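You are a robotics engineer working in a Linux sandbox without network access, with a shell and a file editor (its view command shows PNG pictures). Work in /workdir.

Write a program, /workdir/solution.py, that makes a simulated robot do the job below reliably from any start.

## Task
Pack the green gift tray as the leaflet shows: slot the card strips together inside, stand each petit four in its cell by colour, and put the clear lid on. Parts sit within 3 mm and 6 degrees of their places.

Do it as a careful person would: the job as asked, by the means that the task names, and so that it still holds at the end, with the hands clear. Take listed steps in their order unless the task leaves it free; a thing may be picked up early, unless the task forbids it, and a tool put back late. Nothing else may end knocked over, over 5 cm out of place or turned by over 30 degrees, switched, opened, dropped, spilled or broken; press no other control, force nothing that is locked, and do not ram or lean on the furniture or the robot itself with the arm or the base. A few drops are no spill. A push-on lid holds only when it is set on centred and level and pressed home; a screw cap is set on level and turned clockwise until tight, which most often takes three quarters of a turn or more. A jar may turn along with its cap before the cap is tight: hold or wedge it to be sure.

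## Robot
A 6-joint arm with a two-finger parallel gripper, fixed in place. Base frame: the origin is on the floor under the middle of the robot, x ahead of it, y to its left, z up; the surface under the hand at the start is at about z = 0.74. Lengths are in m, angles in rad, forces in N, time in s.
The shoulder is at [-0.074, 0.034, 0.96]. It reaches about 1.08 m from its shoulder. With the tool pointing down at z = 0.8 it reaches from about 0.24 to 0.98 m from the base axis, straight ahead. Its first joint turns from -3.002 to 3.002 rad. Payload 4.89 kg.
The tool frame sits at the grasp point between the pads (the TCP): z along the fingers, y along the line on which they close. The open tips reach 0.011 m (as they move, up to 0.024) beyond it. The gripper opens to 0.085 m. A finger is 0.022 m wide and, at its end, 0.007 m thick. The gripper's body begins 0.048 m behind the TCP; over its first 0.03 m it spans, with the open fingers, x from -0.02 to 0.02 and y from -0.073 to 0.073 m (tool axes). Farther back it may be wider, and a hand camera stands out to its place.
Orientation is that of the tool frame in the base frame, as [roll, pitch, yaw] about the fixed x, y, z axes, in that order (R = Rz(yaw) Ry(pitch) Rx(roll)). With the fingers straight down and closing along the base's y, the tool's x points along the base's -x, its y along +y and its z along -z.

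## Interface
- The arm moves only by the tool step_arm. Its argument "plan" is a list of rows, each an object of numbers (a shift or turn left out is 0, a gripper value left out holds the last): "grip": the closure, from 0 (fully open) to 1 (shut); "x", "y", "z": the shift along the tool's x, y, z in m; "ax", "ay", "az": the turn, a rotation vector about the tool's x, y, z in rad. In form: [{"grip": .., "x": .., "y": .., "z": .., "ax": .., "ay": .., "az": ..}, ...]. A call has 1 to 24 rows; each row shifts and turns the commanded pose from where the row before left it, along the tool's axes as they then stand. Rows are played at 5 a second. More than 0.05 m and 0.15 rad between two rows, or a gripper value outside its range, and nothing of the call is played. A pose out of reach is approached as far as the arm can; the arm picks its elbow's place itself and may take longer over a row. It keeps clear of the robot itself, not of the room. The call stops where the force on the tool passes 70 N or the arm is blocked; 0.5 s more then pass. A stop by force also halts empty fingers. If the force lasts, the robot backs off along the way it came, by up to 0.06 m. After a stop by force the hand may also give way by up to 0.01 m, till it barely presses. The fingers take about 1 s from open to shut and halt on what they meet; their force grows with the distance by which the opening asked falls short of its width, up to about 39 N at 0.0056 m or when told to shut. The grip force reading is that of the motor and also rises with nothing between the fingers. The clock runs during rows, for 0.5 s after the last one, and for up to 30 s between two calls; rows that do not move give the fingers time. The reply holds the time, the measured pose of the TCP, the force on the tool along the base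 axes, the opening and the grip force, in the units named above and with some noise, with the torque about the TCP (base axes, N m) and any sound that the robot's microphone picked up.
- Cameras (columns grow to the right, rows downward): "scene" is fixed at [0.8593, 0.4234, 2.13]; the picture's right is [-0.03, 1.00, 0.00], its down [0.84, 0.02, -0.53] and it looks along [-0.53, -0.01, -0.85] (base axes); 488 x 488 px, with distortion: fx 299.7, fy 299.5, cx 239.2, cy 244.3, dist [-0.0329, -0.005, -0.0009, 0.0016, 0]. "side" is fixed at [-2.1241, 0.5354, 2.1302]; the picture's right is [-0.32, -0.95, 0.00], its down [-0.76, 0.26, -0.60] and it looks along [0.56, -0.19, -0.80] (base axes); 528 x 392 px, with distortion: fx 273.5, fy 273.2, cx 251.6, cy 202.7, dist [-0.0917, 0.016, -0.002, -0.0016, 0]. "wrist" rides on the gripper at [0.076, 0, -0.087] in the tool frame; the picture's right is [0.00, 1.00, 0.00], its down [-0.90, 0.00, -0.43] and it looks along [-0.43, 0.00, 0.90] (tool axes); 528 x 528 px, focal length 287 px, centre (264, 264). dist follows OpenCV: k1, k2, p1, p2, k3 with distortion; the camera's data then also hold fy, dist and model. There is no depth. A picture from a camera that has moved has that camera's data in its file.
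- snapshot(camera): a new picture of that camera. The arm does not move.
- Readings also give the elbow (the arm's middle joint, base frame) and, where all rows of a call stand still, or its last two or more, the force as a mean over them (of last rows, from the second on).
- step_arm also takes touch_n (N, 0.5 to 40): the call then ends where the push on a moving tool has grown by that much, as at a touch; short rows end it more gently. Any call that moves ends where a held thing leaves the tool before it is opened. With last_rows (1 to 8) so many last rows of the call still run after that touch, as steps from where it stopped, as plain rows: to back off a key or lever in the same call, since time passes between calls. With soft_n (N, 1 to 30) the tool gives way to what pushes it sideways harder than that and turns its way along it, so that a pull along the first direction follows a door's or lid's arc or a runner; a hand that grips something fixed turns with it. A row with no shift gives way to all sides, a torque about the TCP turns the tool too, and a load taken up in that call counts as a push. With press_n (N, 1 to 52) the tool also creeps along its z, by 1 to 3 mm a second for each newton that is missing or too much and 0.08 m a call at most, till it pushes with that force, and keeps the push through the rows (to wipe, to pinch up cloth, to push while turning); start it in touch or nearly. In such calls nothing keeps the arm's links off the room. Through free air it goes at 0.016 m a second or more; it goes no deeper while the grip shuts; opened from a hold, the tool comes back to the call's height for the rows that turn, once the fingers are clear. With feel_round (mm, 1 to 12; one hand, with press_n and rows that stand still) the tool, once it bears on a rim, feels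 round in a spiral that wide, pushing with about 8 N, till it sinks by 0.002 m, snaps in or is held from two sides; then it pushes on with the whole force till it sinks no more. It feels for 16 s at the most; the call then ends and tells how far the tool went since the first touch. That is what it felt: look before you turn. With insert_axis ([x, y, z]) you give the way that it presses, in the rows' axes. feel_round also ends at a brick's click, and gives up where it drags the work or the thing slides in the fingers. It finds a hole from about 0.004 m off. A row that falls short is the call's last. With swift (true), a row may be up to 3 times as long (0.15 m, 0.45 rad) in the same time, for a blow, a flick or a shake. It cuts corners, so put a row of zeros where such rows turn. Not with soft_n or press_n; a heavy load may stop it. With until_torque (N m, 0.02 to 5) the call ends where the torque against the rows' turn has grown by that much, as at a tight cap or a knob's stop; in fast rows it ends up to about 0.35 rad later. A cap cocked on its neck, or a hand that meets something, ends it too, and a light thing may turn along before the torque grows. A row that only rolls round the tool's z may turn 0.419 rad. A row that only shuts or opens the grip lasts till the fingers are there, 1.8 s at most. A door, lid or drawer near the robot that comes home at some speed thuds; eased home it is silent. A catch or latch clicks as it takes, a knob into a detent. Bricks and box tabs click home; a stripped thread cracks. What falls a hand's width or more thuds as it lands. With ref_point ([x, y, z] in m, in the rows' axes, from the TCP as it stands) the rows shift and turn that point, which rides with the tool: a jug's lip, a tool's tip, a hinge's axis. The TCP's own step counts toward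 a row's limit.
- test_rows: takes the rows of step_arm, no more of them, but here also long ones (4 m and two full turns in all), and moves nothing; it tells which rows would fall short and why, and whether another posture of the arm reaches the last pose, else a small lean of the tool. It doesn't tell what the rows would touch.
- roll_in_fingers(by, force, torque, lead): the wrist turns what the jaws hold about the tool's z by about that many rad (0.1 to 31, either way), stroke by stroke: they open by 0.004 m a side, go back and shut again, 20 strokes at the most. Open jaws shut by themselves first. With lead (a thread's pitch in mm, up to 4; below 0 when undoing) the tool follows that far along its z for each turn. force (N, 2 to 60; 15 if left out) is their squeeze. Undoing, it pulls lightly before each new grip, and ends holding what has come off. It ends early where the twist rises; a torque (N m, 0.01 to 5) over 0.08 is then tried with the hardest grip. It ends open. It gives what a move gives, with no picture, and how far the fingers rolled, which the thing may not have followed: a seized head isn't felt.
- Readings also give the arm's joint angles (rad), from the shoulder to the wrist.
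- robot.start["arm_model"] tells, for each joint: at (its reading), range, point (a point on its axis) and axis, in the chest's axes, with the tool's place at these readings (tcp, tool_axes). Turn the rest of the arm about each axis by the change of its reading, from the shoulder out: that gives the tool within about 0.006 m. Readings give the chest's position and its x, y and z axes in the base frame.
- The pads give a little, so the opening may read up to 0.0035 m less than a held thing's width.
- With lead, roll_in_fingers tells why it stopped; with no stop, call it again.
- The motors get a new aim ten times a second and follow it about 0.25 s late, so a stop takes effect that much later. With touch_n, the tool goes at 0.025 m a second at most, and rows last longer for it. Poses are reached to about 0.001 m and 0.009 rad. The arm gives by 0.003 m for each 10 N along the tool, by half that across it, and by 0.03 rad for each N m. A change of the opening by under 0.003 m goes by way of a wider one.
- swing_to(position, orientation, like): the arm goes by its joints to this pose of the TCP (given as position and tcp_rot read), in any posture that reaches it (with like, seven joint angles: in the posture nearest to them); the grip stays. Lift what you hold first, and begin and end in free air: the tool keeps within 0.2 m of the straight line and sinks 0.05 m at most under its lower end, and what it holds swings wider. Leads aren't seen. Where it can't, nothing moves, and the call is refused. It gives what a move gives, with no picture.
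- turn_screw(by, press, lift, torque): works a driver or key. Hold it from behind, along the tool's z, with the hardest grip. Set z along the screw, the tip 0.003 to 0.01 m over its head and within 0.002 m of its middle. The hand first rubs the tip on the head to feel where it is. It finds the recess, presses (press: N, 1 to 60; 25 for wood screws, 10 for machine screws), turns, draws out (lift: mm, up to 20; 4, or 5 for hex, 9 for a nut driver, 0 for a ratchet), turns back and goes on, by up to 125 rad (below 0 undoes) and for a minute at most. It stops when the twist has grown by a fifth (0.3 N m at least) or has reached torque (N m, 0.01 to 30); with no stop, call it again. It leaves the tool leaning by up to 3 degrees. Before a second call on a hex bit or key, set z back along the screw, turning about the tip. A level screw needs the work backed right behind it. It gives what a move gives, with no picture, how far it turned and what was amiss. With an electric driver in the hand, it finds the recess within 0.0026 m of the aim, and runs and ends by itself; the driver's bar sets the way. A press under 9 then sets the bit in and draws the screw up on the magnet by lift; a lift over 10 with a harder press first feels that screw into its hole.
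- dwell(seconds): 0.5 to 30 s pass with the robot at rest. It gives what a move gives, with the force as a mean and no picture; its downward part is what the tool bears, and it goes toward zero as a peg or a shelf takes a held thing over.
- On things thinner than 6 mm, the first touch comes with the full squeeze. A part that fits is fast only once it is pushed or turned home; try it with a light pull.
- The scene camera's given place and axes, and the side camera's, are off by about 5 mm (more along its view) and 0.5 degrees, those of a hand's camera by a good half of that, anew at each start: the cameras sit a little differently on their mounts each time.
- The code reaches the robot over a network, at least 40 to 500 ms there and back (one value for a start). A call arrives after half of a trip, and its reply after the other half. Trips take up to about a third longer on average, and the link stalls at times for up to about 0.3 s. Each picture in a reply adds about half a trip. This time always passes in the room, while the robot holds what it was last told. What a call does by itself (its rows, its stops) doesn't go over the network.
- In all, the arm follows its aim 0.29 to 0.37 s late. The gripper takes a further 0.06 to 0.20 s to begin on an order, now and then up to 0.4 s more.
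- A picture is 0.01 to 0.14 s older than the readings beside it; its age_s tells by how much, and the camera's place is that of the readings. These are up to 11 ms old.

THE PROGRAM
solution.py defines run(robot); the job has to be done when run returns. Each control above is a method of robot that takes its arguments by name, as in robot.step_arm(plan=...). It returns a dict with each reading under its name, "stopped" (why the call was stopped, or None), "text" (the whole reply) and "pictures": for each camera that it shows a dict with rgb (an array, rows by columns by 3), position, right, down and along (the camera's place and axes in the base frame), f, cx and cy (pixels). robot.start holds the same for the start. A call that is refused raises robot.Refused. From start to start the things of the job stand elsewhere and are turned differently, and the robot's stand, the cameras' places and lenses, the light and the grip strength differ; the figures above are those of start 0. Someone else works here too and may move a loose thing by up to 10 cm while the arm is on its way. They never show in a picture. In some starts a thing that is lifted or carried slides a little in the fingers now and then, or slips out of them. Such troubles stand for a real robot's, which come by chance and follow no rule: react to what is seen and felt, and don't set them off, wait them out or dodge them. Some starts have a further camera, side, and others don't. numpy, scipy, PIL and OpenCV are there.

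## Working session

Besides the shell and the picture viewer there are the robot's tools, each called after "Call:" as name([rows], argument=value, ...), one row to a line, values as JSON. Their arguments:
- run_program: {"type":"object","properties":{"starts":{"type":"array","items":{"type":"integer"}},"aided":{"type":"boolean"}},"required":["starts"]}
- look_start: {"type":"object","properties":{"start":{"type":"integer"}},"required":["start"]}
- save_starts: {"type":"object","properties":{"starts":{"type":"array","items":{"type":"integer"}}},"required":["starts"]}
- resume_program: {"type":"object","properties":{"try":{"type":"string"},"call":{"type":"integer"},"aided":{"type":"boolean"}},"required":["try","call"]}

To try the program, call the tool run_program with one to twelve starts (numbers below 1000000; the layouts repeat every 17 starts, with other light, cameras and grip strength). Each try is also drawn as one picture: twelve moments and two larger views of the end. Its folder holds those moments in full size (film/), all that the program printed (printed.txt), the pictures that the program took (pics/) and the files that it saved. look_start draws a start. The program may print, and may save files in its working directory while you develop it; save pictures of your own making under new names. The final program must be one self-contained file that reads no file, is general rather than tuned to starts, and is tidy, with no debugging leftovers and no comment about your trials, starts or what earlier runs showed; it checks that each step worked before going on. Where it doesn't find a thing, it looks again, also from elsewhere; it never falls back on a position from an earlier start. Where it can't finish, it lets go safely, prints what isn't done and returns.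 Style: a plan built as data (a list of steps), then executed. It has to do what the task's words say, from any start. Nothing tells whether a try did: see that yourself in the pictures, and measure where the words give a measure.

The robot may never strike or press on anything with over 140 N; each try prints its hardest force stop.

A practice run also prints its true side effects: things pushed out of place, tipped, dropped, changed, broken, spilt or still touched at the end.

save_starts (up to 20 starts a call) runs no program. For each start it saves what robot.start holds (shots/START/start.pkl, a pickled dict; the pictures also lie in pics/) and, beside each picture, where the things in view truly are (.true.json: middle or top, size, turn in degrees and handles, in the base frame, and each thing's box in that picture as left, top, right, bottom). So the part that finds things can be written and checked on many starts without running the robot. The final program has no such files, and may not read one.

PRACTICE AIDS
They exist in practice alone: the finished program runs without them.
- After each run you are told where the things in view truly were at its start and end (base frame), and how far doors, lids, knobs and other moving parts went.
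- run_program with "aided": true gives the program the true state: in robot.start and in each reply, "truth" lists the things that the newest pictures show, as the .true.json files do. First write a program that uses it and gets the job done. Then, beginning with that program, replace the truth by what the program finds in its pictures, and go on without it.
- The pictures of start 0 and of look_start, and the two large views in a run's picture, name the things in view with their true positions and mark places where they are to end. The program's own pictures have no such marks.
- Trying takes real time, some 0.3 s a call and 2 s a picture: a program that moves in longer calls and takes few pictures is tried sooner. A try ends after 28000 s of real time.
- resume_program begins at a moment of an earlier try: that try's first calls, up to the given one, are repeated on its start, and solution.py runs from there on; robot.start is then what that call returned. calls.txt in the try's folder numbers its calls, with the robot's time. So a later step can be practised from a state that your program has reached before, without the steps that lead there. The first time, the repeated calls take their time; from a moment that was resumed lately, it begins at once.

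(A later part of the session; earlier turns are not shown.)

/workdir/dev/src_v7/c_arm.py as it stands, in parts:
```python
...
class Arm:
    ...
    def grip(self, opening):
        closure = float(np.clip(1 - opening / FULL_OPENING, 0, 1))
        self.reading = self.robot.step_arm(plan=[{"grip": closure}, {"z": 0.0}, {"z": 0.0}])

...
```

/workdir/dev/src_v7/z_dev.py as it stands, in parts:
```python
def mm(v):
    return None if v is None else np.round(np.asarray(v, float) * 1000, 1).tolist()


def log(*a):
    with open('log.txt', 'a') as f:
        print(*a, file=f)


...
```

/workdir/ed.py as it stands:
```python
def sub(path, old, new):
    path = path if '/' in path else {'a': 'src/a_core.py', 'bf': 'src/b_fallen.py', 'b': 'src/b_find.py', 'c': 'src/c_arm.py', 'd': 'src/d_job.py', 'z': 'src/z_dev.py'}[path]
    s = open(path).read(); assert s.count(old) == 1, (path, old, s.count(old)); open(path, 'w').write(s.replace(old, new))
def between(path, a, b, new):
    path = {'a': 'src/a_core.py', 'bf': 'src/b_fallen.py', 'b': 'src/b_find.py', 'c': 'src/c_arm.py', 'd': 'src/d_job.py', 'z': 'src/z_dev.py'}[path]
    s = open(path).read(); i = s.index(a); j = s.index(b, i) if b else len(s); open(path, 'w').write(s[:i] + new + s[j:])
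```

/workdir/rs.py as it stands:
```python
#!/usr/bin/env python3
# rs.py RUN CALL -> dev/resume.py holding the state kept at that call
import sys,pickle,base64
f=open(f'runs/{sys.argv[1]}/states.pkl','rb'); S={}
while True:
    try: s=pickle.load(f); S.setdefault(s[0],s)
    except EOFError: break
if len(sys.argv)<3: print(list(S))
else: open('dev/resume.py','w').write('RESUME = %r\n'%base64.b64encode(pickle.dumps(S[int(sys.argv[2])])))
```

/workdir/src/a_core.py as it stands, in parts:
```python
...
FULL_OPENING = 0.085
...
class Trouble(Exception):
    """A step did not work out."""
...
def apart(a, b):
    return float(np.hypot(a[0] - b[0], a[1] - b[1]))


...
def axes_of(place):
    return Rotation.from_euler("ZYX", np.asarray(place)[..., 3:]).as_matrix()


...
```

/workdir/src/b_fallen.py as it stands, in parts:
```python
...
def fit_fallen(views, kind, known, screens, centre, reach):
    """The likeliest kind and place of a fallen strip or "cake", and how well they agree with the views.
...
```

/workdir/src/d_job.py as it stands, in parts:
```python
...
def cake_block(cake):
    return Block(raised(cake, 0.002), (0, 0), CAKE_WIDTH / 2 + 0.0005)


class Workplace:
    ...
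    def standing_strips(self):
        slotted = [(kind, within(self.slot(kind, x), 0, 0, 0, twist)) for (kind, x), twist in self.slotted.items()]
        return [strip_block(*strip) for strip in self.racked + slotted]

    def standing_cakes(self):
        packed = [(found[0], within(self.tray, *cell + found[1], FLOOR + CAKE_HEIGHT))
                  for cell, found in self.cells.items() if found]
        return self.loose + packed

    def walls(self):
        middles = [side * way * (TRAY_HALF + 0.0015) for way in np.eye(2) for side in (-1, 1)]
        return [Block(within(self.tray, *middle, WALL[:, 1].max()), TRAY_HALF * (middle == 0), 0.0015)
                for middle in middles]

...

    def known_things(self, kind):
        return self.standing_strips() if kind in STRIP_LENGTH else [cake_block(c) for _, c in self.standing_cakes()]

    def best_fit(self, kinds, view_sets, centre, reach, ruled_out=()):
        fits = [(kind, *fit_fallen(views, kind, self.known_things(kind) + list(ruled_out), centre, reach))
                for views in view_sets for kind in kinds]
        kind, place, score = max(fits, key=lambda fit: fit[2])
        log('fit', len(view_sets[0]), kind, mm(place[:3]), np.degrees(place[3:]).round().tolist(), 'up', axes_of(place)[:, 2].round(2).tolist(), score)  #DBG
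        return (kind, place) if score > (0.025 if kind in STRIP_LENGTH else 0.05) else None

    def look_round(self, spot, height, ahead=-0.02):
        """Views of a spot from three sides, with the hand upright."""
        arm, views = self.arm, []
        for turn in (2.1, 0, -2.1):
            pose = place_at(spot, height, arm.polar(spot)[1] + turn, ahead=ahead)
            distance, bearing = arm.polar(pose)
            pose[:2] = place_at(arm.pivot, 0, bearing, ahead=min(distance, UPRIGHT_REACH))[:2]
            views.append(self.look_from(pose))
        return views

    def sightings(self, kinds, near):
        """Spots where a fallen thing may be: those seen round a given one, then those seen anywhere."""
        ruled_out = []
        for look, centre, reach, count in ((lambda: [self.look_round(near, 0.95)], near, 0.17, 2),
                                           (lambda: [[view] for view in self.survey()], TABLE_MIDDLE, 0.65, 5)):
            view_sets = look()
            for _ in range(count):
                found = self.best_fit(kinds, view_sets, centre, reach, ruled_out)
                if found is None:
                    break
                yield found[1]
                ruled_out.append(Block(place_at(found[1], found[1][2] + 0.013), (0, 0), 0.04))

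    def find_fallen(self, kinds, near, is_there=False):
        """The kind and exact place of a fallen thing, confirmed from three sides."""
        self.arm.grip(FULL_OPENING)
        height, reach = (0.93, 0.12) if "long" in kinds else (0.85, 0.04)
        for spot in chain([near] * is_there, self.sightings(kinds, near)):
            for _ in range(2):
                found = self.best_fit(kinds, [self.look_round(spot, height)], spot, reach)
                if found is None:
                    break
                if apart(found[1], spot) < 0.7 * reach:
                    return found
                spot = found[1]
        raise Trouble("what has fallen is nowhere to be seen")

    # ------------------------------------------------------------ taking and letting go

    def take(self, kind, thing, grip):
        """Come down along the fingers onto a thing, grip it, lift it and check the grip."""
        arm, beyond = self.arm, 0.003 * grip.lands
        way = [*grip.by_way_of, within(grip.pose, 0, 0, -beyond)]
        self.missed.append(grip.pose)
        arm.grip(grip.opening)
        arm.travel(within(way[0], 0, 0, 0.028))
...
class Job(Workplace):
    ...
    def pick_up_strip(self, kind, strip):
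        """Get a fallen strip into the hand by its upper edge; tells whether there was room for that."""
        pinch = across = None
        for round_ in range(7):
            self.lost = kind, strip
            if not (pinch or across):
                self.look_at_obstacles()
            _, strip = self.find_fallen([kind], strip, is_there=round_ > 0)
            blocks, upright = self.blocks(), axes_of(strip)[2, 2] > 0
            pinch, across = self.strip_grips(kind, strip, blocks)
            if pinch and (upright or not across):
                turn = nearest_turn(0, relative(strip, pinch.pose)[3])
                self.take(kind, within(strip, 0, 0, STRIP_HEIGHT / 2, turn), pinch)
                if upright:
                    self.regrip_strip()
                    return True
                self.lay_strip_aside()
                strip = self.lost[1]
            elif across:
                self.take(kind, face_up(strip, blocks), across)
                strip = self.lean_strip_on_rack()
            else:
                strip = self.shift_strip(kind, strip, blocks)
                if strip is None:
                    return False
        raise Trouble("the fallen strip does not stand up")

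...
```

```bash
cd /workdir && cat src/a_core.py
```

```text
"""Pack the gift tray as the leaflet shows: card strips, petits fours by colour, lid.

A "place" is an array [x, y, z, yaw, pitch, roll]. A "pose" is the place of the TCP, with x the way
the camera looks and z toward the wrist. Lengths are in m, angles in rad.
"""
from collections import namedtuple
from functools import cached_property, lru_cache
from itertools import chain, product

import cv2
import numpy as np
from scipy.ndimage import gaussian_filter, gaussian_filter1d, map_coordinates
from scipy.spatial.transform import Rotation

TABLE = 0.74
TABLE_MIDDLE = np.array([0.35, 0.35])
QUARTER = np.pi / 2
UP = np.array([0.0, 0.0, 1.0])
FIXED = 1e-6                          # the spread of a value that a fit must leave alone

# The hand: the tool's axes in a pose's axes; the camera's place and its right, down and along
# axes (columns) in the tool's.
TOOL_AXES = np.diag([-1.0, 1.0, -1.0])
CAMERA_AT = np.array([0.0763, 0.0, -0.0866])
CAMERA_AXES = np.array([[0.0, -0.9025, -0.4307], [1.0, 0.0, 0.0], [0.0, -0.4307, 0.9025]])
FULL_OPENING = 0.085
TRAVEL_HEIGHT = 0.85

# The arm: the shoulder's distance from the first joint's axis and its height, how far the wrist
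# may be from it, and how far the wrist is behind the TCP.
SHOULDER = (0.095, 0.96)
WRIST_REACH = 0.805
WRIST_BACK = 0.242
UPRIGHT_REACH = 0.86                  # from the first joint's axis, with the fingers straight down
MOST_TURN = 2.95                      # of the last joint
GIVE = 0.0003                         # along the fingers, for each newton

# The tray: half its inner length and width, and the outline of a wall's cross-section
# as (distance from the inner face, height over the table).
TRAY_HALF = np.array([0.144, 0.048])
WALL = np.array([[0.0, 4.3], [0.0, 23.8], [1.0, 23.8], [2.9, 21.0], [2.9, 4.3]]) / 1000
FLOOR = 0.004
CELL = 0.048

# A strip's place is the middle of its upper edge.
STRIP_LENGTH = {"long": 0.287, "short": 0.095}
STRIP_HEIGHT = 0.026
STRIP_THICKNESS = 0.002
RACK_HALF = np.array([0.156, 0.086])
RACK_HEIGHT = 0.014
GROOVES = {"long": [(0.0, -0.063)], "short": list(product((-0.07, 0.07), (-0.019, 0.021, 0.061)))}
RACKED_HEIGHT = 0.032                 # a racked strip's upper edge over the table

# A petit four's place is the middle of the ring piped on its top.
CAKE_COLOURS = ("brown", "pink", "green")
CAKE_WIDTH = 0.032
CAKE_HEIGHT = 0.031
RING_RADIUS = 0.00945

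# The lid's place is the middle of the ribbon across its top.
LID_HALF = np.array([0.151, 0.055])
LID_HEIGHT = 0.0434
RIBBON_HALF = (0.009, 0.0533)
BOW_HALF = (0.042, 0.012)
KNOT_WIDTH, KNOT_HEIGHT = 0.022, 0.019

# The leaflet: the strips' places in the tray, and each cell's colour by its middle.
GRID_TOP = FLOOR + STRIP_HEIGHT
STRIPS = [("long", 0.0)] + [("short", k * CELL) for k in range(-2, 3)]
ROWS = {0.02425: ("green", "pink", "brown", "green", "pink", "brown"),
        -0.02425: ("brown", "pink", "green", "brown", "pink", "green")}
CELLS = {((k - 2.5) * CELL, y): colour for y, row in ROWS.items() for k, colour in enumerate(row)}


# An upright, rounded box; its place is on its top.
Block = namedtuple("Block", "place half radius")


class Trouble(Exception):
    """A step did not work out."""


# ---------------------------------------------------------------- geometry

def heading(vector):
    return np.arctan2(vector[1], vector[0])


def nearest_turn(angle, to, period=np.pi):
    """The angle that equals `angle` up to whole periods and is closest to `to`."""
    return to + (angle - to + period / 2) % period - period / 2


def apart(a, b):
    return float(np.hypot(a[0] - b[0], a[1] - b[1]))


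def place_at(position, height, yaw=0.0, pitch=0.0, ahead=0.0):
    """A place at a height over a position, or `ahead` of it along the yaw."""
    return np.array([position[0] + ahead * np.cos(yaw), position[1] + ahead * np.sin(yaw),
                     height, yaw, pitch, 0.0])


def place_of(position, axes):
    return np.r_[position, Rotation.from_matrix(axes).as_euler("ZYX")]


def raised(place, by):
    return place + np.array([0, 0, by, 0, 0, 0])


def axes_of(place):
    return Rotation.from_euler("ZYX", np.asarray(place)[..., 3:]).as_matrix()


def to_base(place, points):
    return np.asarray(points, float) @ axes_of(place).T + place[:3]


def to_local(place, points):
    return (np.asarray(points, float) - place[:3]) @ axes_of(place)


def within(place, *local):
    """The place that has these first coordinates, and zeros for the rest, in the axes of `place`."""
    local = np.r_[local, np.zeros(6 - len(local))]
    return place_of(to_base(place, local[:3]), axes_of(place) @ axes_of(local))


def relative(place, other):
    """The other place in the axes of `place`."""
    return place_of(to_local(place, other[:3]), axes_of(place).T @ axes_of(other))


def covers(block, points, margin=0.0):
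    """Whether points, or a place, are within a block's outline."""
    return (np.abs(to_local(block.place, points[..., :3])[..., :2]) <= np.add(block.half, margin)).all(-1)


def leaflet_stand(table):
    """The far right corner of the table's working area, kept free for the stand that holds the leaflet."""
    return Block(within(table.place, 0.355, -0.3, 0.06), (0.2, 0.3), 0)


def tip_reach(opening):
    """How far the fingertips stand beyond the TCP."""
    return 0.024 - 0.013 * (opening / FULL_OPENING) ** 2.7


# ---------------------------------------------------------------- pictures

@lru_cache(maxsize=None)
def clear_of_hand(opening_mm, size, focal):
    """1 for the pixels that the gripper does not cover at this opening."""
    half, tip = opening_mm / 2000, tip_reach(opening_mm / 1000)
    pad = [(x, y, z) for x in (-0.012, 0.012) for y, z in (
        (half - 0.0005, tip + 0.001), (half + 0.0085, tip + 0.001),
        (half + 0.016, tip - 0.02), (half - 0.0005, tip - 0.04))]
    link = [(x, y, z) for x in (-0.021, 0.021) for y, z in (
        (half + 0.002, tip - 0.04), (half + 0.03, tip - 0.038),
        (half + 0.002, -0.06), (0.075, -0.06))]
    clear = np.ones((size, size), np.uint8)
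    clear[int(0.89 * size):] = 0
    for part in (pad, link):
        for side in (-1, 1):
            q = (np.array(part) * [1, side, 1] - CAMERA_AT) @ CAMERA_AXES
            outline = size / 2 + focal * q[:, :2] / q[:, 2:]
            cv2.fillConvexPoly(clear, cv2.convexHull(outline.astype(np.int32)), 0)
    clear[:3] = clear[:, :3] = clear[:, -3:] = 0
    return clear.astype(np.float32)


def sample(image, pixels):
    return map_coordinates(image, [pixels[..., 1], pixels[..., 0]], order=1, mode="nearest")


class View:
    """One picture of the wrist camera, with the camera's and the tool's pose."""

    def __init__(self, picture, opening, offset, mount, table=None):
        self.rgb, self.table = picture["rgb"].astype(np.float32), table
        self.focal = picture["f"]
        self.middle = np.array([picture["cx"], picture["cy"]]) - 0.5
        self.given_axes = Rotation.from_matrix(
            np.stack([picture["right"], picture["down"], picture["along"]], 1)).as_matrix()
        self.given_at = np.array(picture["position"]) - offset
        tool = self.given_axes @ CAMERA_AXES.T
        self.pose = place_of(self.given_at - tool @ CAMERA_AT, tool @ TOOL_AXES)
        self.clear = clear_of_hand(round(opening * 1000), len(self.rgb), self.focal)
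        self.set_mount(mount)

    def set_mount(self, mount):
        """Correct the camera's pose by its shift and turn on the mount."""
        self.at = self.given_at + self.given_axes @ mount[:3]
        self.axes = self.given_axes @ Rotation.from_rotvec(mount[3:]).as_matrix()

    def project(self, points):
        q = (points - self.at) @ self.axes
        return self.middle + self.focal * q[..., :2] / np.maximum(q[..., 2:], 1e-3)

    def sees(self, pixels):
        return sample(self.clear, pixels) > 0.99

    def from_above(self, image, place, half, step):
        """`image` on the xy plane of `place` (columns along its x), and where it is seen."""
        x, y = (np.arange(-n, n + 1) * step for n in np.round(np.divide(half, step)).astype(int))
        grid = np.stack([*np.meshgrid(x, y), np.zeros((len(y), len(x)))], -1)
        pixels = self.project(to_base(place, grid)).astype(np.float32)
        seen = cv2.remap(self.clear, pixels, None, cv2.INTER_LINEAR) > 0.99
        return cv2.remap(image, pixels, None, cv2.INTER_LINEAR), seen

    @cached_property
    def tint(self):
        """Log ratios red/green and blue/green, and the green level."""
        r, g, b = np.moveaxis(cv2.GaussianBlur(self.rgb, (0, 0), 0.8) + 2, -1, 0)
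        return np.log(r / g), np.log(b / g), g

    @cached_property
    def on_table(self):
        """1 for the pixels that show the table's working area or what lies on it."""
        rows, columns = np.indices(self.clear.shape)
        rays = np.dstack([columns - self.middle[0], rows - self.middle[1], 0 * rows + self.focal]) @ self.axes.T
        spots = self.at + rays * (TABLE - self.at[2]) / np.minimum(rays[..., 2:], -1)
        return self.clear * (covers(self.table, spots) & ~covers(leaflet_stand(self.table), spots))

    @cached_property
    def against_table(self):
        """The tint relative to the grey table top."""
        r, b, g = self.tint
        grey = (np.abs(r) < 0.16) & (np.abs(b) < 0.16) & (g > 55) & (self.on_table > 0)
        if grey.mean() < 0.01:
            return r, b, g / 120
        return r - np.median(r[grey]), b - np.median(b[grey]), g / np.median(g[grey])

    def mask(self, colour):
        if colour in SHADES:
            return SHADES[colour](*self.against_table).astype(np.float32)
        return COLOURS[colour](*self.tint).astype(np.float32)


COLOURS = {
    "gold": lambda r, b, g: (b < -0.25) & (r > 0) & (r < -0.6 * b) & (g > 25),
    "vivid": lambda r, b, g: (np.hypot(r, b) > 0.27) & (r > -0.28) & (r < 0.75) & ~(COLOURS["wood"](r, b, g) & (g > 70)),
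    "wall": lambda r, b, g: (r < -0.28) & (b < -0.2),
    "wood": lambda r, b, g: (b < -0.24) & (r > -0.43 * b) & (r < -0.95 * b) & (g > 40),
    "red": lambda r, b, g: (r > 0.75) & (b < 0.4),
    "pink": lambda r, b, g: (r > 0.22) & (b > -0.03) & (g > 30),
    "green": lambda r, b, g: (r < -0.03) & (r > -0.42) & (b < -0.3) & (b < 1.5 * r) & (g > 45),
}
SHADES = {
    "card": lambda r, b, g: (r - b > 0.09) & (r - b < 0.5) & (r > 0.02) & (r < 0.22) & (b < 0) & (g > 0.6),
    "brown": lambda r, b, g: (r > 0.15) & (r < 0.8) & (b > -0.75 * r) & (b < 0.1) & (g < 0.7),
}


def edge_search(image, pixels, normals, reach):
    """Distance along each normal to the steepest rise within `reach` pixels, and its slope."""
    along = np.arange(-reach - 2, reach + 2.01, 0.5)
    across = normals[:, ::-1] * [-1, 1]
    probe = (pixels[:, None, None] + normals[:, None, None] * along[:, None, None]
             + across[:, None, None] * np.arange(-2, 3)[:, None])
    slope = 2 * gaussian_filter1d(sample(image, probe).mean(2), 1.2, axis=1, order=1)
    rows, k = np.arange(len(pixels)), np.argmax(slope[:, 4:-4], 1) + 4
    before, peak, after = slope[rows, k - 1], slope[rows, k], slope[rows, k + 1]
    shift = 0.5 * (before - after) / np.minimum(before - 2 * peak + after, -1e-9)
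    return along[k] + 0.5 * np.clip(shift, -1, 1), peak * (peak >= np.maximum(before, after))


class Edges:
    """Those points of a model's outline at `place` that are found as edges in a picture."""

    def __init__(self, view, image, place, points, tangents, rising, reach):
        pixels, ahead, bright = (view.project(to_base(place, points + 1e-3 * way))
                                 for way in (0, tangents, rising))
        normals = (ahead - pixels)[:, ::-1] * [-1, 1]
        normals /= np.linalg.norm(normals, axis=1, keepdims=True)
        normals *= np.sign(((bright - pixels) * normals).sum(1, keepdims=True))
        shift, slope = edge_search(image, pixels, normals, reach)
        found = pixels + normals * shift[:, None]
        seen = view.sees(pixels) & view.sees(found + 3 * normals) & view.sees(found - 3 * normals)
        good = seen & (slope > 3)
        self.seen = seen.sum()
        self.points, self.found, self.normals = points[good], found[good], normals[good]

    def misfit(self, view, place):
        """Pixels between the found edges and those of the model at `place`."""
        return ((view.project(to_base(place, self.points)) - self.found) * self.normals).sum(1)


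def solve(errors, state, scale, expected, spread):
    """Least squares that discounts errors above `scale`, with a prior on the state."""
    prior = 1 / np.asarray(spread, float) ** 2
    for round_ in range(7):
        now = errors(state)
        slopes = np.stack([errors(state + 1e-6 * e) - now for e in np.eye(len(state))], 1) / 1e-6
        weighted = slopes.T / (1 + (now / (scale * max(4 - round_, 1))) ** 2)
        state = state - np.linalg.solve(weighted @ slopes + np.diag(prior),
                                        weighted @ now + prior * (state - expected))
    return state


def fit_outline(views, match, place, spread, reaches):
    """Move a place till its outline lies on the edges that match(view, place, reach) finds.

    Gives the place, the outline's points that then agree, and their share of those in view.
    """
    def errors(q):
        return np.concatenate([edges.misfit(view, q) for view, edges in zip(views, matches)])

    expected = place
    for reach in reaches:
        matches = [match(view, place, reach) for view in views]
        place = solve(errors, place, max(reach / 5, 0.6), expected, spread)
    agreeing = np.concatenate([edges.points for edges in matches])[np.abs(errors(place)) < 1.1]
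    return place, agreeing, len(agreeing) / max(sum(edges.seen for edges in matches), 1)


def mosaic(views, layer, place, half, step):
    """The mean of layer(view) over the views, seen from above; 0 where no view shows it."""
    total = count = 0
    for view in views:
        image, seen = view.from_above(layer(view), place, half, step)
        total, count = total + image * seen, count + seen
    return (total / np.maximum(count, 1)).astype(np.float32)


def best_match(layers, shapes, size, centre, step, yaws):
    """The place at which shapes(x, y), one weight map for each layer, score highest."""
    n = int(size / step)
    x, y = np.meshgrid(*[np.arange(-n, n + 1) * step] * 2)
    best = (-np.inf, None)
    for yaw in yaws:
        c, s = np.cos(yaw), np.sin(yaw)
        score = sum(cv2.filter2D(layer, -1, weights.astype(np.float32), borderType=cv2.BORDER_CONSTANT)
                    for layer, weights in zip(layers, shapes(c * x + s * y, c * y - s * x)))
        _, top, _, cell = cv2.minMaxLoc(score)
        if top > best[0]:
            shift = (np.array(cell) - np.array(score.shape[::-1]) // 2) * step
            best = (top, place_at(centre[:2] + shift, centre[2], yaw))
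    return best


def box(x, y, half_x, half_y):
    return (np.abs(x) <= half_x) & (np.abs(y) <= half_y)


def share(region):
    return region / region.sum()


# ---------------------------------------------------------------- the tray

def tray_shapes(x, y):
    inside, wall, around = (box(x, y, *TRAY_HALF + grow) for grow in (-0.002, 0.008, 0.035))
    beyond = share(around & ~box(x, y, *TRAY_HALF + 0.015))
    return share(inside) - beyond, share(wall & ~box(x, y, *TRAY_HALF - 0.006)) - beyond


def find_tray(views, centre, half):
    """The tray's rough place from its gold floor or vivid contents within green walls, or None."""
    plane, step = place_at(centre, TABLE + 0.015), 0.004
    layers = [mosaic(views, lambda v: v.mask(colour), plane, (half, half), step)
              for colour in ("vivid", "wall")]
    score, tray = best_match(layers, tray_shapes, 0.2, plane, step, np.radians(np.arange(0, 180, 3)))
    return place_at(tray, TABLE, nearest_turn(tray[3], heading(tray) - QUARTER)) if score > 0.62 else None


def wall_outline(eye, half, section, spots, ways):
    """Points on the outlines of four walls as an eye sees them, their tangents and bright sides."""
    outline = []
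    for axis in (0, 1):
        normal, tangent = np.eye(3)[axis], np.eye(3)[1 - axis]
        for side in (-1, 1):
            bearing = (section[:, 0] + half[axis] - side * eye[axis]) / (eye[2] - section[:, 1])
            for outward in ways:
                corner = section[np.argmax(outward * bearing)]
                start = normal * side * (half[axis] + corner[0]) + corner[1] * UP
                outline += [(start + spot * tangent, tangent, normal * side * outward) for spot in spots[axis]]
    return np.moveaxis(outline, 1, 0)


def match_tray(view, tray, reach):
    spots = np.r_[-36:-13:2, 14:37:2] / 1000, np.linspace(-0.13, 0.13, 40)
    outline = wall_outline(to_local(tray, view.at), TRAY_HALF, WALL, spots, (1, -1))
    return Edges(view, view.rgb[..., 0] - 0.55 * view.rgb[..., 1], tray, *outline, reach)


def fit_tray(view, tray):
    """The tray's exact place from one view and a rough place, or None."""
    tray, points, agreed = fit_outline([view], match_tray, tray, [0.02, 0.02, FIXED, 0.2, FIXED, FIXED],
                                       (10, 6, 3, 2))
    at_ends = np.abs(points[:, 0]) > 0.14
    log('fit_tray', round(agreed, 2), at_ends.sum(), (~at_ends).sum())  #DBG
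    good = agreed > 0.35 and min(at_ends.sum(), (~at_ends).sum()) >= 14
    return place_at(tray, TABLE, tray[3]) if good else None


def fit_mount(views, tray):
    """The camera's error on its mount and the tray's place from views all round, and the worst misfit."""
    def errors(q):
        for view in views:
            view.set_mount(q[:6])
        return [edges.misfit(view, q[6:12]) + q[12] for view, edges in zip(views, matches)]

    state = expected = np.r_[np.zeros(6), tray, 0.0]
    for reach, height_spread in ((9, 1e-5), (6, 1e-5), (4, 1e-4), (3, 3e-4), (2, 3e-4)):
        for view in views:
            view.set_mount(state[:6])
        matches = [match_tray(view, state[6:12], reach) for view in views]
        state = solve(lambda q: np.concatenate(errors(q)), state, reach / 5, expected,
                      [0.002] * 3 + [0.004] * 3 + [1, 1, height_spread, 1, FIXED, FIXED, 0.1])
    worst = max(np.percentile(np.abs(e), 60) if len(e) > 40 else np.inf for e in errors(state))
    return state[:6], place_at(state[6:8], TABLE, state[9]), worst
```

```bash
cd /workdir && cat src/b_find.py; cat dev/x_cfg.py dev/x_chaos.py dev/x_one.py; cat /tmp/t1.py; cat dev/t_cakes.py
```

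```text
# ---------------------------------------------------------------- the card strips

def rack_shapes(x, y):
    inside = box(x, y, *RACK_HALF)
    return [share(inside) - share(box(x, y, *np.add(RACK_HALF, 0.025)) & ~inside)]


def find_rack(views, centre, half):
    """The rough place of the wooden rack, or None."""
    plane, step = place_at(centre, TABLE + RACK_HEIGHT), 0.004
    wood = mosaic(views, lambda v: v.mask("wood"), plane, (half, half), step)
    score, rack = best_match([wood], rack_shapes, 0.21, plane, step, np.radians(np.arange(0, 180, 2)))
    return place_at(rack, TABLE, nearest_turn(rack[3], heading(rack))) if score > 0.45 else None


def match_rack(view, rack, reach):
    spots = [np.linspace(-0.9, 0.9, 30) * half for half in RACK_HALF[::-1]]
    outline = wall_outline(to_local(rack, view.at), RACK_HALF, np.array([[0, 0], [0, RACK_HEIGHT]]), spots, (1,))
    return Edges(view, 100 * (view.tint[1] - view.tint[0]), rack, *outline, reach)


def fit_rack(view, rack):
    """The rack's exact place from one view and a rough place, or None."""
    rack, _, agreed = fit_outline([view], match_rack, rack, [0.02, 0.02, FIXED, 0.2, FIXED, FIXED], (8, 5, 3))
    log('fit_rack', round(agreed, 2))  #DBG
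    return place_at(rack, TABLE, rack[3]) if agreed > 0.5 else None


def find_table(views, rack):
    """The table's working area: from the near edge, where the warm floor ends, to beyond the rack."""
    def warmth(view):
        r, b, _ = view.tint
        return np.where(np.hypot(r, b) < 0.42, np.clip(r - b, -0.1, 0.2), -0.05).astype(np.float32)

    def edge(frame):
        fall = -gaussian_filter1d(mosaic(views, warmth, frame, (0.13, 0.3), step).mean(0), 2, order=1)
        return fall.max(), within(frame, (fall.argmax() - len(fall) // 2) * step)

    step, corner = 0.003, within(rack, -RACK_HALF[0])
    frames = [within(within(corner, 0, 0, 0, turn), -0.05, 0.35) for turn in np.radians(np.arange(-25, 26))]
    _, near_edge = max(map(edge, frames), key=lambda pair: pair[0])
    return Block(within(near_edge, 0.252, -0.025), (0.25, 0.545), 0)


def card_lines(view, place, half, step):
    """From above: how much a thin line along x is brighter than both its sides."""
    blue, seen = view.from_above(np.log(view.rgb[..., 2] + 10), place, half, step)
    blue = cv2.GaussianBlur(blue, (0, 0), 0.0005 / step)
    aside = round(0.0035 / step)
    sides = np.maximum(np.roll(blue, aside, 0), np.roll(blue, -aside, 0))
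    return (blue - sides) * seen


def find_strips(view, rack):
    """The kinds and rough places of the strips that stand in the rack's grooves."""
    plane, step = raised(rack, RACKED_HEIGHT), 0.001
    lines = card_lines(view, plane, RACK_HALF + (0.025, 0.01), step)
    bright = (cv2.blur(lines, (7, 1)) > 0.28).astype(np.uint8)
    bright = cv2.morphologyEx(bright, cv2.MORPH_CLOSE, np.ones((1, 21), np.uint8))
    count, labels = cv2.connectedComponents(cv2.dilate(bright, np.ones((2, 1), np.uint8)))
    strips = []
    for label in range(1, count):
        y, x = (np.array(np.nonzero(labels == label)).T - np.array(lines.shape) // 2).T * step
        middle = (x.min() + x.max()) / 2
        for kind, length in STRIP_LENGTH.items():
            in_groove = any(box(middle - gx, y.mean() - gy, 0.008, 0.004) for gx, gy in GROOVES[kind])
            if in_groove and abs(np.ptp(x) - length) < 0.15 * length:
                slope, side = np.polyfit(x, y, 1)
                strips.append((kind, within(plane, middle, side + slope * middle, 0, np.arctan(slope))))
    return strips


def peak(values):
    """The index of the highest value, to a fraction of a step."""
    k = int(np.clip(np.argmax(values), 1, len(values) - 2))
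    before, top, after = values[k - 1:k + 2]
    return k + np.clip(0.5 * (before - after) / min(before - 2 * top + after, -1e-9), -1, 1)


def fit_line(view, strip, half, leeway):
    """A standing strip's place, shifted sideways and turned onto its bright upper edge, or None."""
    step = 0.0005
    for aside in (leeway, 0.007):
        lines = card_lines(view, strip, (half - 0.005, aside), step)
        x = (np.arange(lines.shape[1]) - lines.shape[1] // 2) * step
        spots = np.array([(x[part].mean(), (peak(lines[:, part].mean(1)) - len(lines) // 2) * step)
                          for part in np.array_split(np.arange(len(x)), 10)
                          if lines[:, part].mean(1).max() > 0.1])
        if len(spots) < 5:
            return None
        side, slope = solve(lambda q: (q[0] + q[1] * spots[:, 0] - spots[:, 1]) / 5e-4,
                            np.array([np.median(spots[:, 1]), 0]), 1, 0.0, [1, 1])
        strip = within(strip, 0, side, 0, np.arctan(slope))
    return strip


def fit_end(view, strip, kind):
    """A standing strip's place, shifted along its x till its near end is where that is seen, or None."""
    step, inward = 0.00025, 0.005
    rgb, _ = view.from_above(view.rgb, within(strip, inward - STRIP_LENGTH[kind] / 2), (0.025, 0.004), step)
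    middle = len(rgb) // 2
    line, sides = rgb[middle - 2:middle + 3].mean(0), rgb[[0, 1, 2, -3, -2, -1]].mean(0)
    card = np.median(line[-50:], 0)
    as_sides, as_card = (np.linalg.norm(line - other, axis=1) for other in (sides, card))
    is_card = (as_sides - as_card) / (as_sides + as_card + 10)
    end = peak(-np.cumsum(is_card)) + 0.5
    log('fit_end', round(float(is_card[int(end):].mean()), 2), mm(inward + (end - len(line) // 2) * step))  #DBG
    return within(strip, inward + (end - len(line) // 2) * step) if is_card[int(end):].mean() > 0.3 else None


# ---------------------------------------------------------------- the petits fours

def summits(score, least, step):
    """Local maxima at least 25 mm apart, as (x, y) from the map's middle, the highest first."""
    score, found = score.copy(), []
    while score.max() > least:
        cell = np.unravel_index(score.argmax(), score.shape)
        found.append((np.array(cell) - np.array(score.shape) // 2)[::-1] * step)
        cv2.circle(score, (int(cell[1]), int(cell[0])), round(0.025 / step), -1.0, -1)
    return found


def find_cakes(view, plane, half):
    """Upright petits fours with their tops near a plane, by the ring and dot: colours and rough places."""
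    step = 0.001
    radius = np.hypot(*np.mgrid[-13:14, -13:14]) * step
    disc = share((radius < 0.0132).astype(np.float32))
    pattern = ((radius < 0.0044) | (np.abs(radius - RING_RADIUS) < 0.001)).astype(np.float32)
    pattern = cv2.GaussianBlur(pattern, (0, 0), 1.0)
    pattern = pattern - (pattern * disc).sum()
    pattern *= disc / np.sqrt((pattern ** 2 * disc).sum())

    def mean(image):
        return cv2.filter2D(view.from_above(image, plane, half, step)[0], -1, disc)

    level, seen = view.from_above(np.log(view.rgb[..., 1] + 10), plane, half, step)
    level -= level.mean()
    spread = cv2.filter2D(level ** 2, -1, disc) - cv2.filter2D(level, -1, disc) ** 2
    match = cv2.filter2D(level, -1, pattern) / np.sqrt(np.maximum(spread, 0) + 0.05 ** 2)
    match *= cv2.filter2D(seen.astype(np.float32), -1, disc, borderType=cv2.BORDER_CONSTANT) > 0.97
    pink, green = mean(view.mask("pink")), mean(view.mask("green"))
    scores = {"pink": -match * (pink > 0.6), "green": -match * (green > 0.35), "brown": 0.8 * match * (green < 0.2)}
    return [(colour, within(plane, *spot))
            for colour, score in scores.items() for spot in summits(score, 0.4, step)]


def fit_ring(views, colour, cake, height_spread, tilt_spread=FIXED):
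    """A petit four's exact place from close views of its ring, or None."""
    angle = np.linspace(0, 2 * np.pi, 36, endpoint=False)
    out = np.stack([np.cos(angle), np.sin(angle), 0 * angle], 1)
    tangents = np.cross(UP, out)
    outline = (np.r_[out * (RING_RADIUS - 0.001), out * (RING_RADIUS + 0.001)],
               np.r_[tangents, tangents], np.r_[out, -out])

    def match(view, place, reach):
        return Edges(view, view.rgb[..., 1] * (1 if colour == "brown" else -1), place, *outline, reach)

    cake, points, agreed = fit_outline(views, match, cake, [0.01, 0.01, height_spread, FIXED, tilt_spread, FIXED],
                                       (3, 3, 2))
    fit_ring.last = agreed  #DBG
    return cake if agreed > 0.5 and len(points) > 30 * len(views) else None


def read_cells(view, tray):
    """The cells that are not empty: the colour and offset of what stands there, or None for anything else."""
    tops, cells = raised(tray, FLOOR + CAKE_HEIGHT), {}
    found = find_cakes(view, tops, TRAY_HALF + 0.015)
    for cell in CELLS:
        gold, _ = view.from_above(view.mask("gold"), within(tops, *cell, -CAKE_HEIGHT / 2), (0.006, 0.006), 0.001)
        if gold.mean() < 0.6:
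            cells[cell] = None
        for colour, rough in found:
            cake = fit_ring([view], colour, rough, FIXED) if apart(rough, within(tops, *cell)) < 0.012 else None
            if cake is not None:
                cells[cell] = colour, to_local(tray, cake[:3])[:2] - cell
    return cells


# ---------------------------------------------------------------- the lid

def ribbon_shapes(x, y):
    cross = box(x, y, *RIBBON_HALF) | box(x, y, *BOW_HALF)
    return [share(cross) - 2 * share(box(x, y, 0.07, 0.075) & ~cross)]


def find_lid(views, centre, half):
    """The rough place of the clear lid from the cross of its red ribbon and bow, or None."""
    plane, step = place_at(centre, TABLE + LID_HEIGHT + 0.004), 0.003
    red = mosaic(views, lambda v: v.mask("red"), plane, (half, half), step)
    score, lid = best_match([red], ribbon_shapes, 0.105, plane, step, np.radians(np.arange(0, 180, 3)))
    return place_at(lid, TABLE + LID_HEIGHT, nearest_turn(lid[3], heading(lid) - QUARTER)) if score > 0.3 else None


def match_lid(view, lid, reach):
    outline = [([side * RIBBON_HALF[0], y, 0], [0, 1, 0], [-side, 0, 0])
               for side in (-1, 1) for y in np.r_[-49:-28:2, 29:50:2] / 1000]
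    outline += [([x, side * RIBBON_HALF[1], 0], [1, 0, 0], [0, -side, 0])
                for side in (-1, 1) for x in np.linspace(-0.006, 0.006, 9)]
    return Edges(view, view.rgb[..., 0] - view.rgb[..., 1], lid, *np.moveaxis(outline, 1, 0), reach)


def fit_lid(views, lid, height_spread, turn_spread, tilt_spread=FIXED):
    """The lid's exact place from the edges of the ribbon across its top, or None."""
    spread = [0.02, 0.02, height_spread, turn_spread, FIXED, tilt_spread]
    lid, points, agreed = fit_outline(views, match_lid, lid, spread, (8, 5, 3, 2))
    log('fit_lid', round(agreed, 2), len(points))  #DBG
    return lid if agreed > 0.6 and len(points) > 20 * len(views) else None
CHAOS = {'brown': 1, 'pink': 1, 'green': 1, 'lid': 1}
MOST_TRIES = 4
SEED = 1


CHAOS = globals().get('CHAOS', {'long': 1, 'short': 1, 'brown': 1, 'pink': 1, 'green': 1, 'lid': 1})
SEED = globals().get('SEED', 0)


def PRELUDE(job):
    rec = job.arm.robot
    rng = np.random.default_rng(SEED + int(abs(rec.start['pictures']['wrist']['rgb'].sum()) % 1000))
    plain = Recorder.__getattr__(rec, 'step_arm')
    S = {'left': None, 'done': set()}
    def step_arm(plan, **o):
        key = (len(job.slotted), sum(job.is_filled(c) for c in CELLS))
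        moving = any(abs(r.get(k, 0)) > 1e-5 for r in plan for k in 'xyz')
        if not job.held: S['left'] = None
        elif key not in S['done']:
            S['done'].add(key)
            if rng.random() < CHAOS.get(job.held[0], 0): S['left'] = int(rng.integers(7, 31))
        if S['left'] is not None and moving:
            if S['left'] < len(plan):
                k, S['left'] = S['left'], None
                rows = [dict(r) for r in plan[:k + 3]]
                rows[k]['grip'] = float(1 - (job.arm.opening + 0.012) / FULL_OPENING)
                log('CHAOS drop', job.held[0], 'row', k, 'of', len(plan))
                r = plain(plan=rows, **o)
                if r['position'][2] < 0.83:
                    plain(plan=[{'z': -0.02}, {'z': -0.02}])
                r = plain(plan=[{'grip': 1.0}, {'z': 0.0}, {'z': 0.0}])
                r['stopped'] = 'stopped: the held thing left the tool'
                return r
            S['left'] -= len(plan)
        return plain(plan=plan, **o)
    rec.step_arm = step_arm
MOST_TRIES = 3
_N = []
def STOP(job):
    _N.append(len(job.slotted) + sum(job.is_filled(c) for c in CELLS))
    return _N[-1] > _N[0]
exec(open('dev/t_cakes.py').read().replace("__name__='x'","N=__name__; __name__='x'").replace("import sys,","__name__=N\nimport sys,"))
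main()
__name__='x'
exec(open('dev/t_pinch.py').read())
import sys,glob,multiprocessing as mp
def cases():
    out=[]
    for f in sorted(glob.glob('runs/0[4-9]*/drops.pkl')):
        run=f.split('/')[1]; h=open(f,'rb')
        while 1:
            try: out.append((run,*pickle.load(h)))
            except EOFError: break
    return out
def load(c):
    run,n,colour,t,spot=c; R=Run(run); job=state(run,n); job.missed=[]
    V=[R.view(R.after(n,k)) for k in range(9)]
    for v in V: v.table=job.table
    return job,V
TRUE=pickle.load(open('dev/true_cakes.pkl','rb'))
def one(c):
    run,n,colour,t,spot=c; job,V=load(c); T=TRUE[run,n]
    s=f"{run[9:]:>2}:{n} {colour:5} {'cell' if job.cell_of(T) else '    '} z{T[2]*1e3:.0f} t{t.get('tilt',0):3}"; P=[]
    for views,reach in SETS(V):
        k,p,sc=FIT(job,views,spot,reach); e=(p-T)*1e3; P.append(p); ang=np.degrees(np.arccos(np.clip(axes_of(p)[:,2]@axes_of(T)[:,2],-1,1)))
        s+=f" | {' ' if k==colour else k[0]} {sc:.3f} e{np.hypot(*e[:2]):4.1f} z{e[2]:5.1f} a{ang:4.0f}"
    return s,P
def SETS(V): return [(V[:3],0.02),(V[3:6],0.02),(V[3:6]+V[7:8],0.02)]
def FIT(job,views,spot,reach): return fit_fallen(views,'cake',[cake_block(c) for _,c in job.standing_cakes()],job.walls()+job.standing_strips(),spot,reach)
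def main():
    C=cases(); t0=time.time()
    with mp.Pool(2) as pool: R=pool.map(one,C)
    for s,_ in R: print(s)
    pickle.dump([p for _,p in R],open('/tmp/fits.pkl','wb')); print(round(time.time()-t0))
```

```bash
cd /workdir && cat ed.py && cat > /tmp/e1.py <<'EOF'
import sys; sys.path.insert(0,'/workdir')
from ed import *
between('d', "    def known_things(self, kind):", "    def look_round(", '''    def best_fit(self, kind, view_sets, centre, reach, ruled_out=()):
        """The kind and place of the fallen strip or "cake" that a set of views shows best, or None."""
        known, screens = self.standing_strips(), []
        if kind == "cake":
            known, screens = [cake_block(cake) for _, cake in self.standing_cakes()], known + self.walls()
        fits = [fit_fallen(views, kind, [*known, *ruled_out], screens, centre, reach) for views in view_sets]
        kind, place, score = max(fits, key=lambda fit: fit[2])
        log('fit', len(view_sets[0]), kind, mm(place[:3]), np.degrees(place[3:]).round().tolist(), 'up', axes_of(place)[:, 2].round(2).tolist(), score)  #DBG
        return (kind, place) if score > 0.025 else None

''')
sub('d', "def sightings(self, kinds, near):", "def sightings(self, kind, near):")
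sub('d', "self.best_fit(kinds, view_sets, centre, reach, ruled_out)", "self.best_fit(kind, view_sets, centre, reach, ruled_out)")
between('d', "    def find_fallen(", "    # ------------------------------------------------------------ taking and", '''    def find_fallen(self, kind, near, is_there=False):
        """The kind and exact place of a fallen strip or "cake", confirmed from three sides."""
        self.arm.grip(FULL_OPENING)
        height, reach = (0.93, 0.12) if kind == "long" else (0.85, 0.04)
        for spot in chain([near] * is_there, self.sightings(kind, near)):
            for _ in range(2):
                found = self.best_fit(kind, [self.look_round(spot, height)], spot, reach)
                if found is None:
                    break
                if apart(found[1], spot) < 0.7 * reach:
                    return found
                spot = found[1]
        raise Trouble("what has fallen is nowhere to be seen")

''')
sub('d', "self.find_fallen([kind], strip,", "self.find_fallen(kind, strip,")
EOF
python3 /tmp/e1.py; grep -n "def \(sub\|between\)" -A8 ed.py | head -5; ./rs.py 039_start12 | tail -12;  ./rs.py 039_start10 | tail -8; ./rs.py 039_start2 | tail -12
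```

```text
def sub(path, old, new):
    path = path if '/' in path else {'a': 'src/a_core.py', 'bf': 'src/b_fallen.py', 'b': 'src/b_find.py', 'c': 'src/c_arm.py', 'd': 'src/d_job.py', 'z': 'src/z_dev.py'}[path]
    s = open(path).read(); assert s.count(old) == 1, (path, old, s.count(old)); open(path, 'w').write(s.replace(old, new))
def between(path, a, b, new):
    path = {'a': 'src/a_core.py', 'bf': 'src/b_fallen.py', 'b': 'src/b_find.py', 'c': 'src/c_arm.py', 'd': 'src/d_job.py', 'z': 'src/z_dev.py'}[path]
    s = open(path).read(); i = s.index(a); j = s.index(b, i) if b else len(s); open(path, 'w').write(s[:i] + new + s[j:])
1:def sub(path, old, new):
2-    path = path if '/' in path else {'a': 'src/a_core.py', 'bf': 'src/b_fallen.py', 'b': 'src/b_find.py', 'c': 'src/c_arm.py', 'd': 'src/d_job.py', 'z': 'src/z_dev.py'}[path]
3-    s = open(path).read(); assert s.count(old) == 1, (path, old, s.count(old)); open(path, 'w').write(s.replace(old, new))
4:def between(path, a, b, new):
5-    path = {'a': 'src/a_core.py', 'bf': 'src/b_fallen.py', 'b': 'src/b_find.py', 'c': 'src/c_arm.py', 'd': 'src/d_job.py', 'z': 'src/z_dev.py'}[path]
[0, 23, 43, 63, 83, 103, 123, 143, 155, 192, 225, 226]
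[0, 24, 47, 67, 87, 107, 127, 147, 159, 163, 181, 193, 223, 228, 235, 256, 274, 286, 317, 336, 390, 424, 465]
[0, 25, 45, 68, 91, 114, 134, 157, 169, 173, 191, 203, 240, 374, 381, 399, 410, 439, 450]
```

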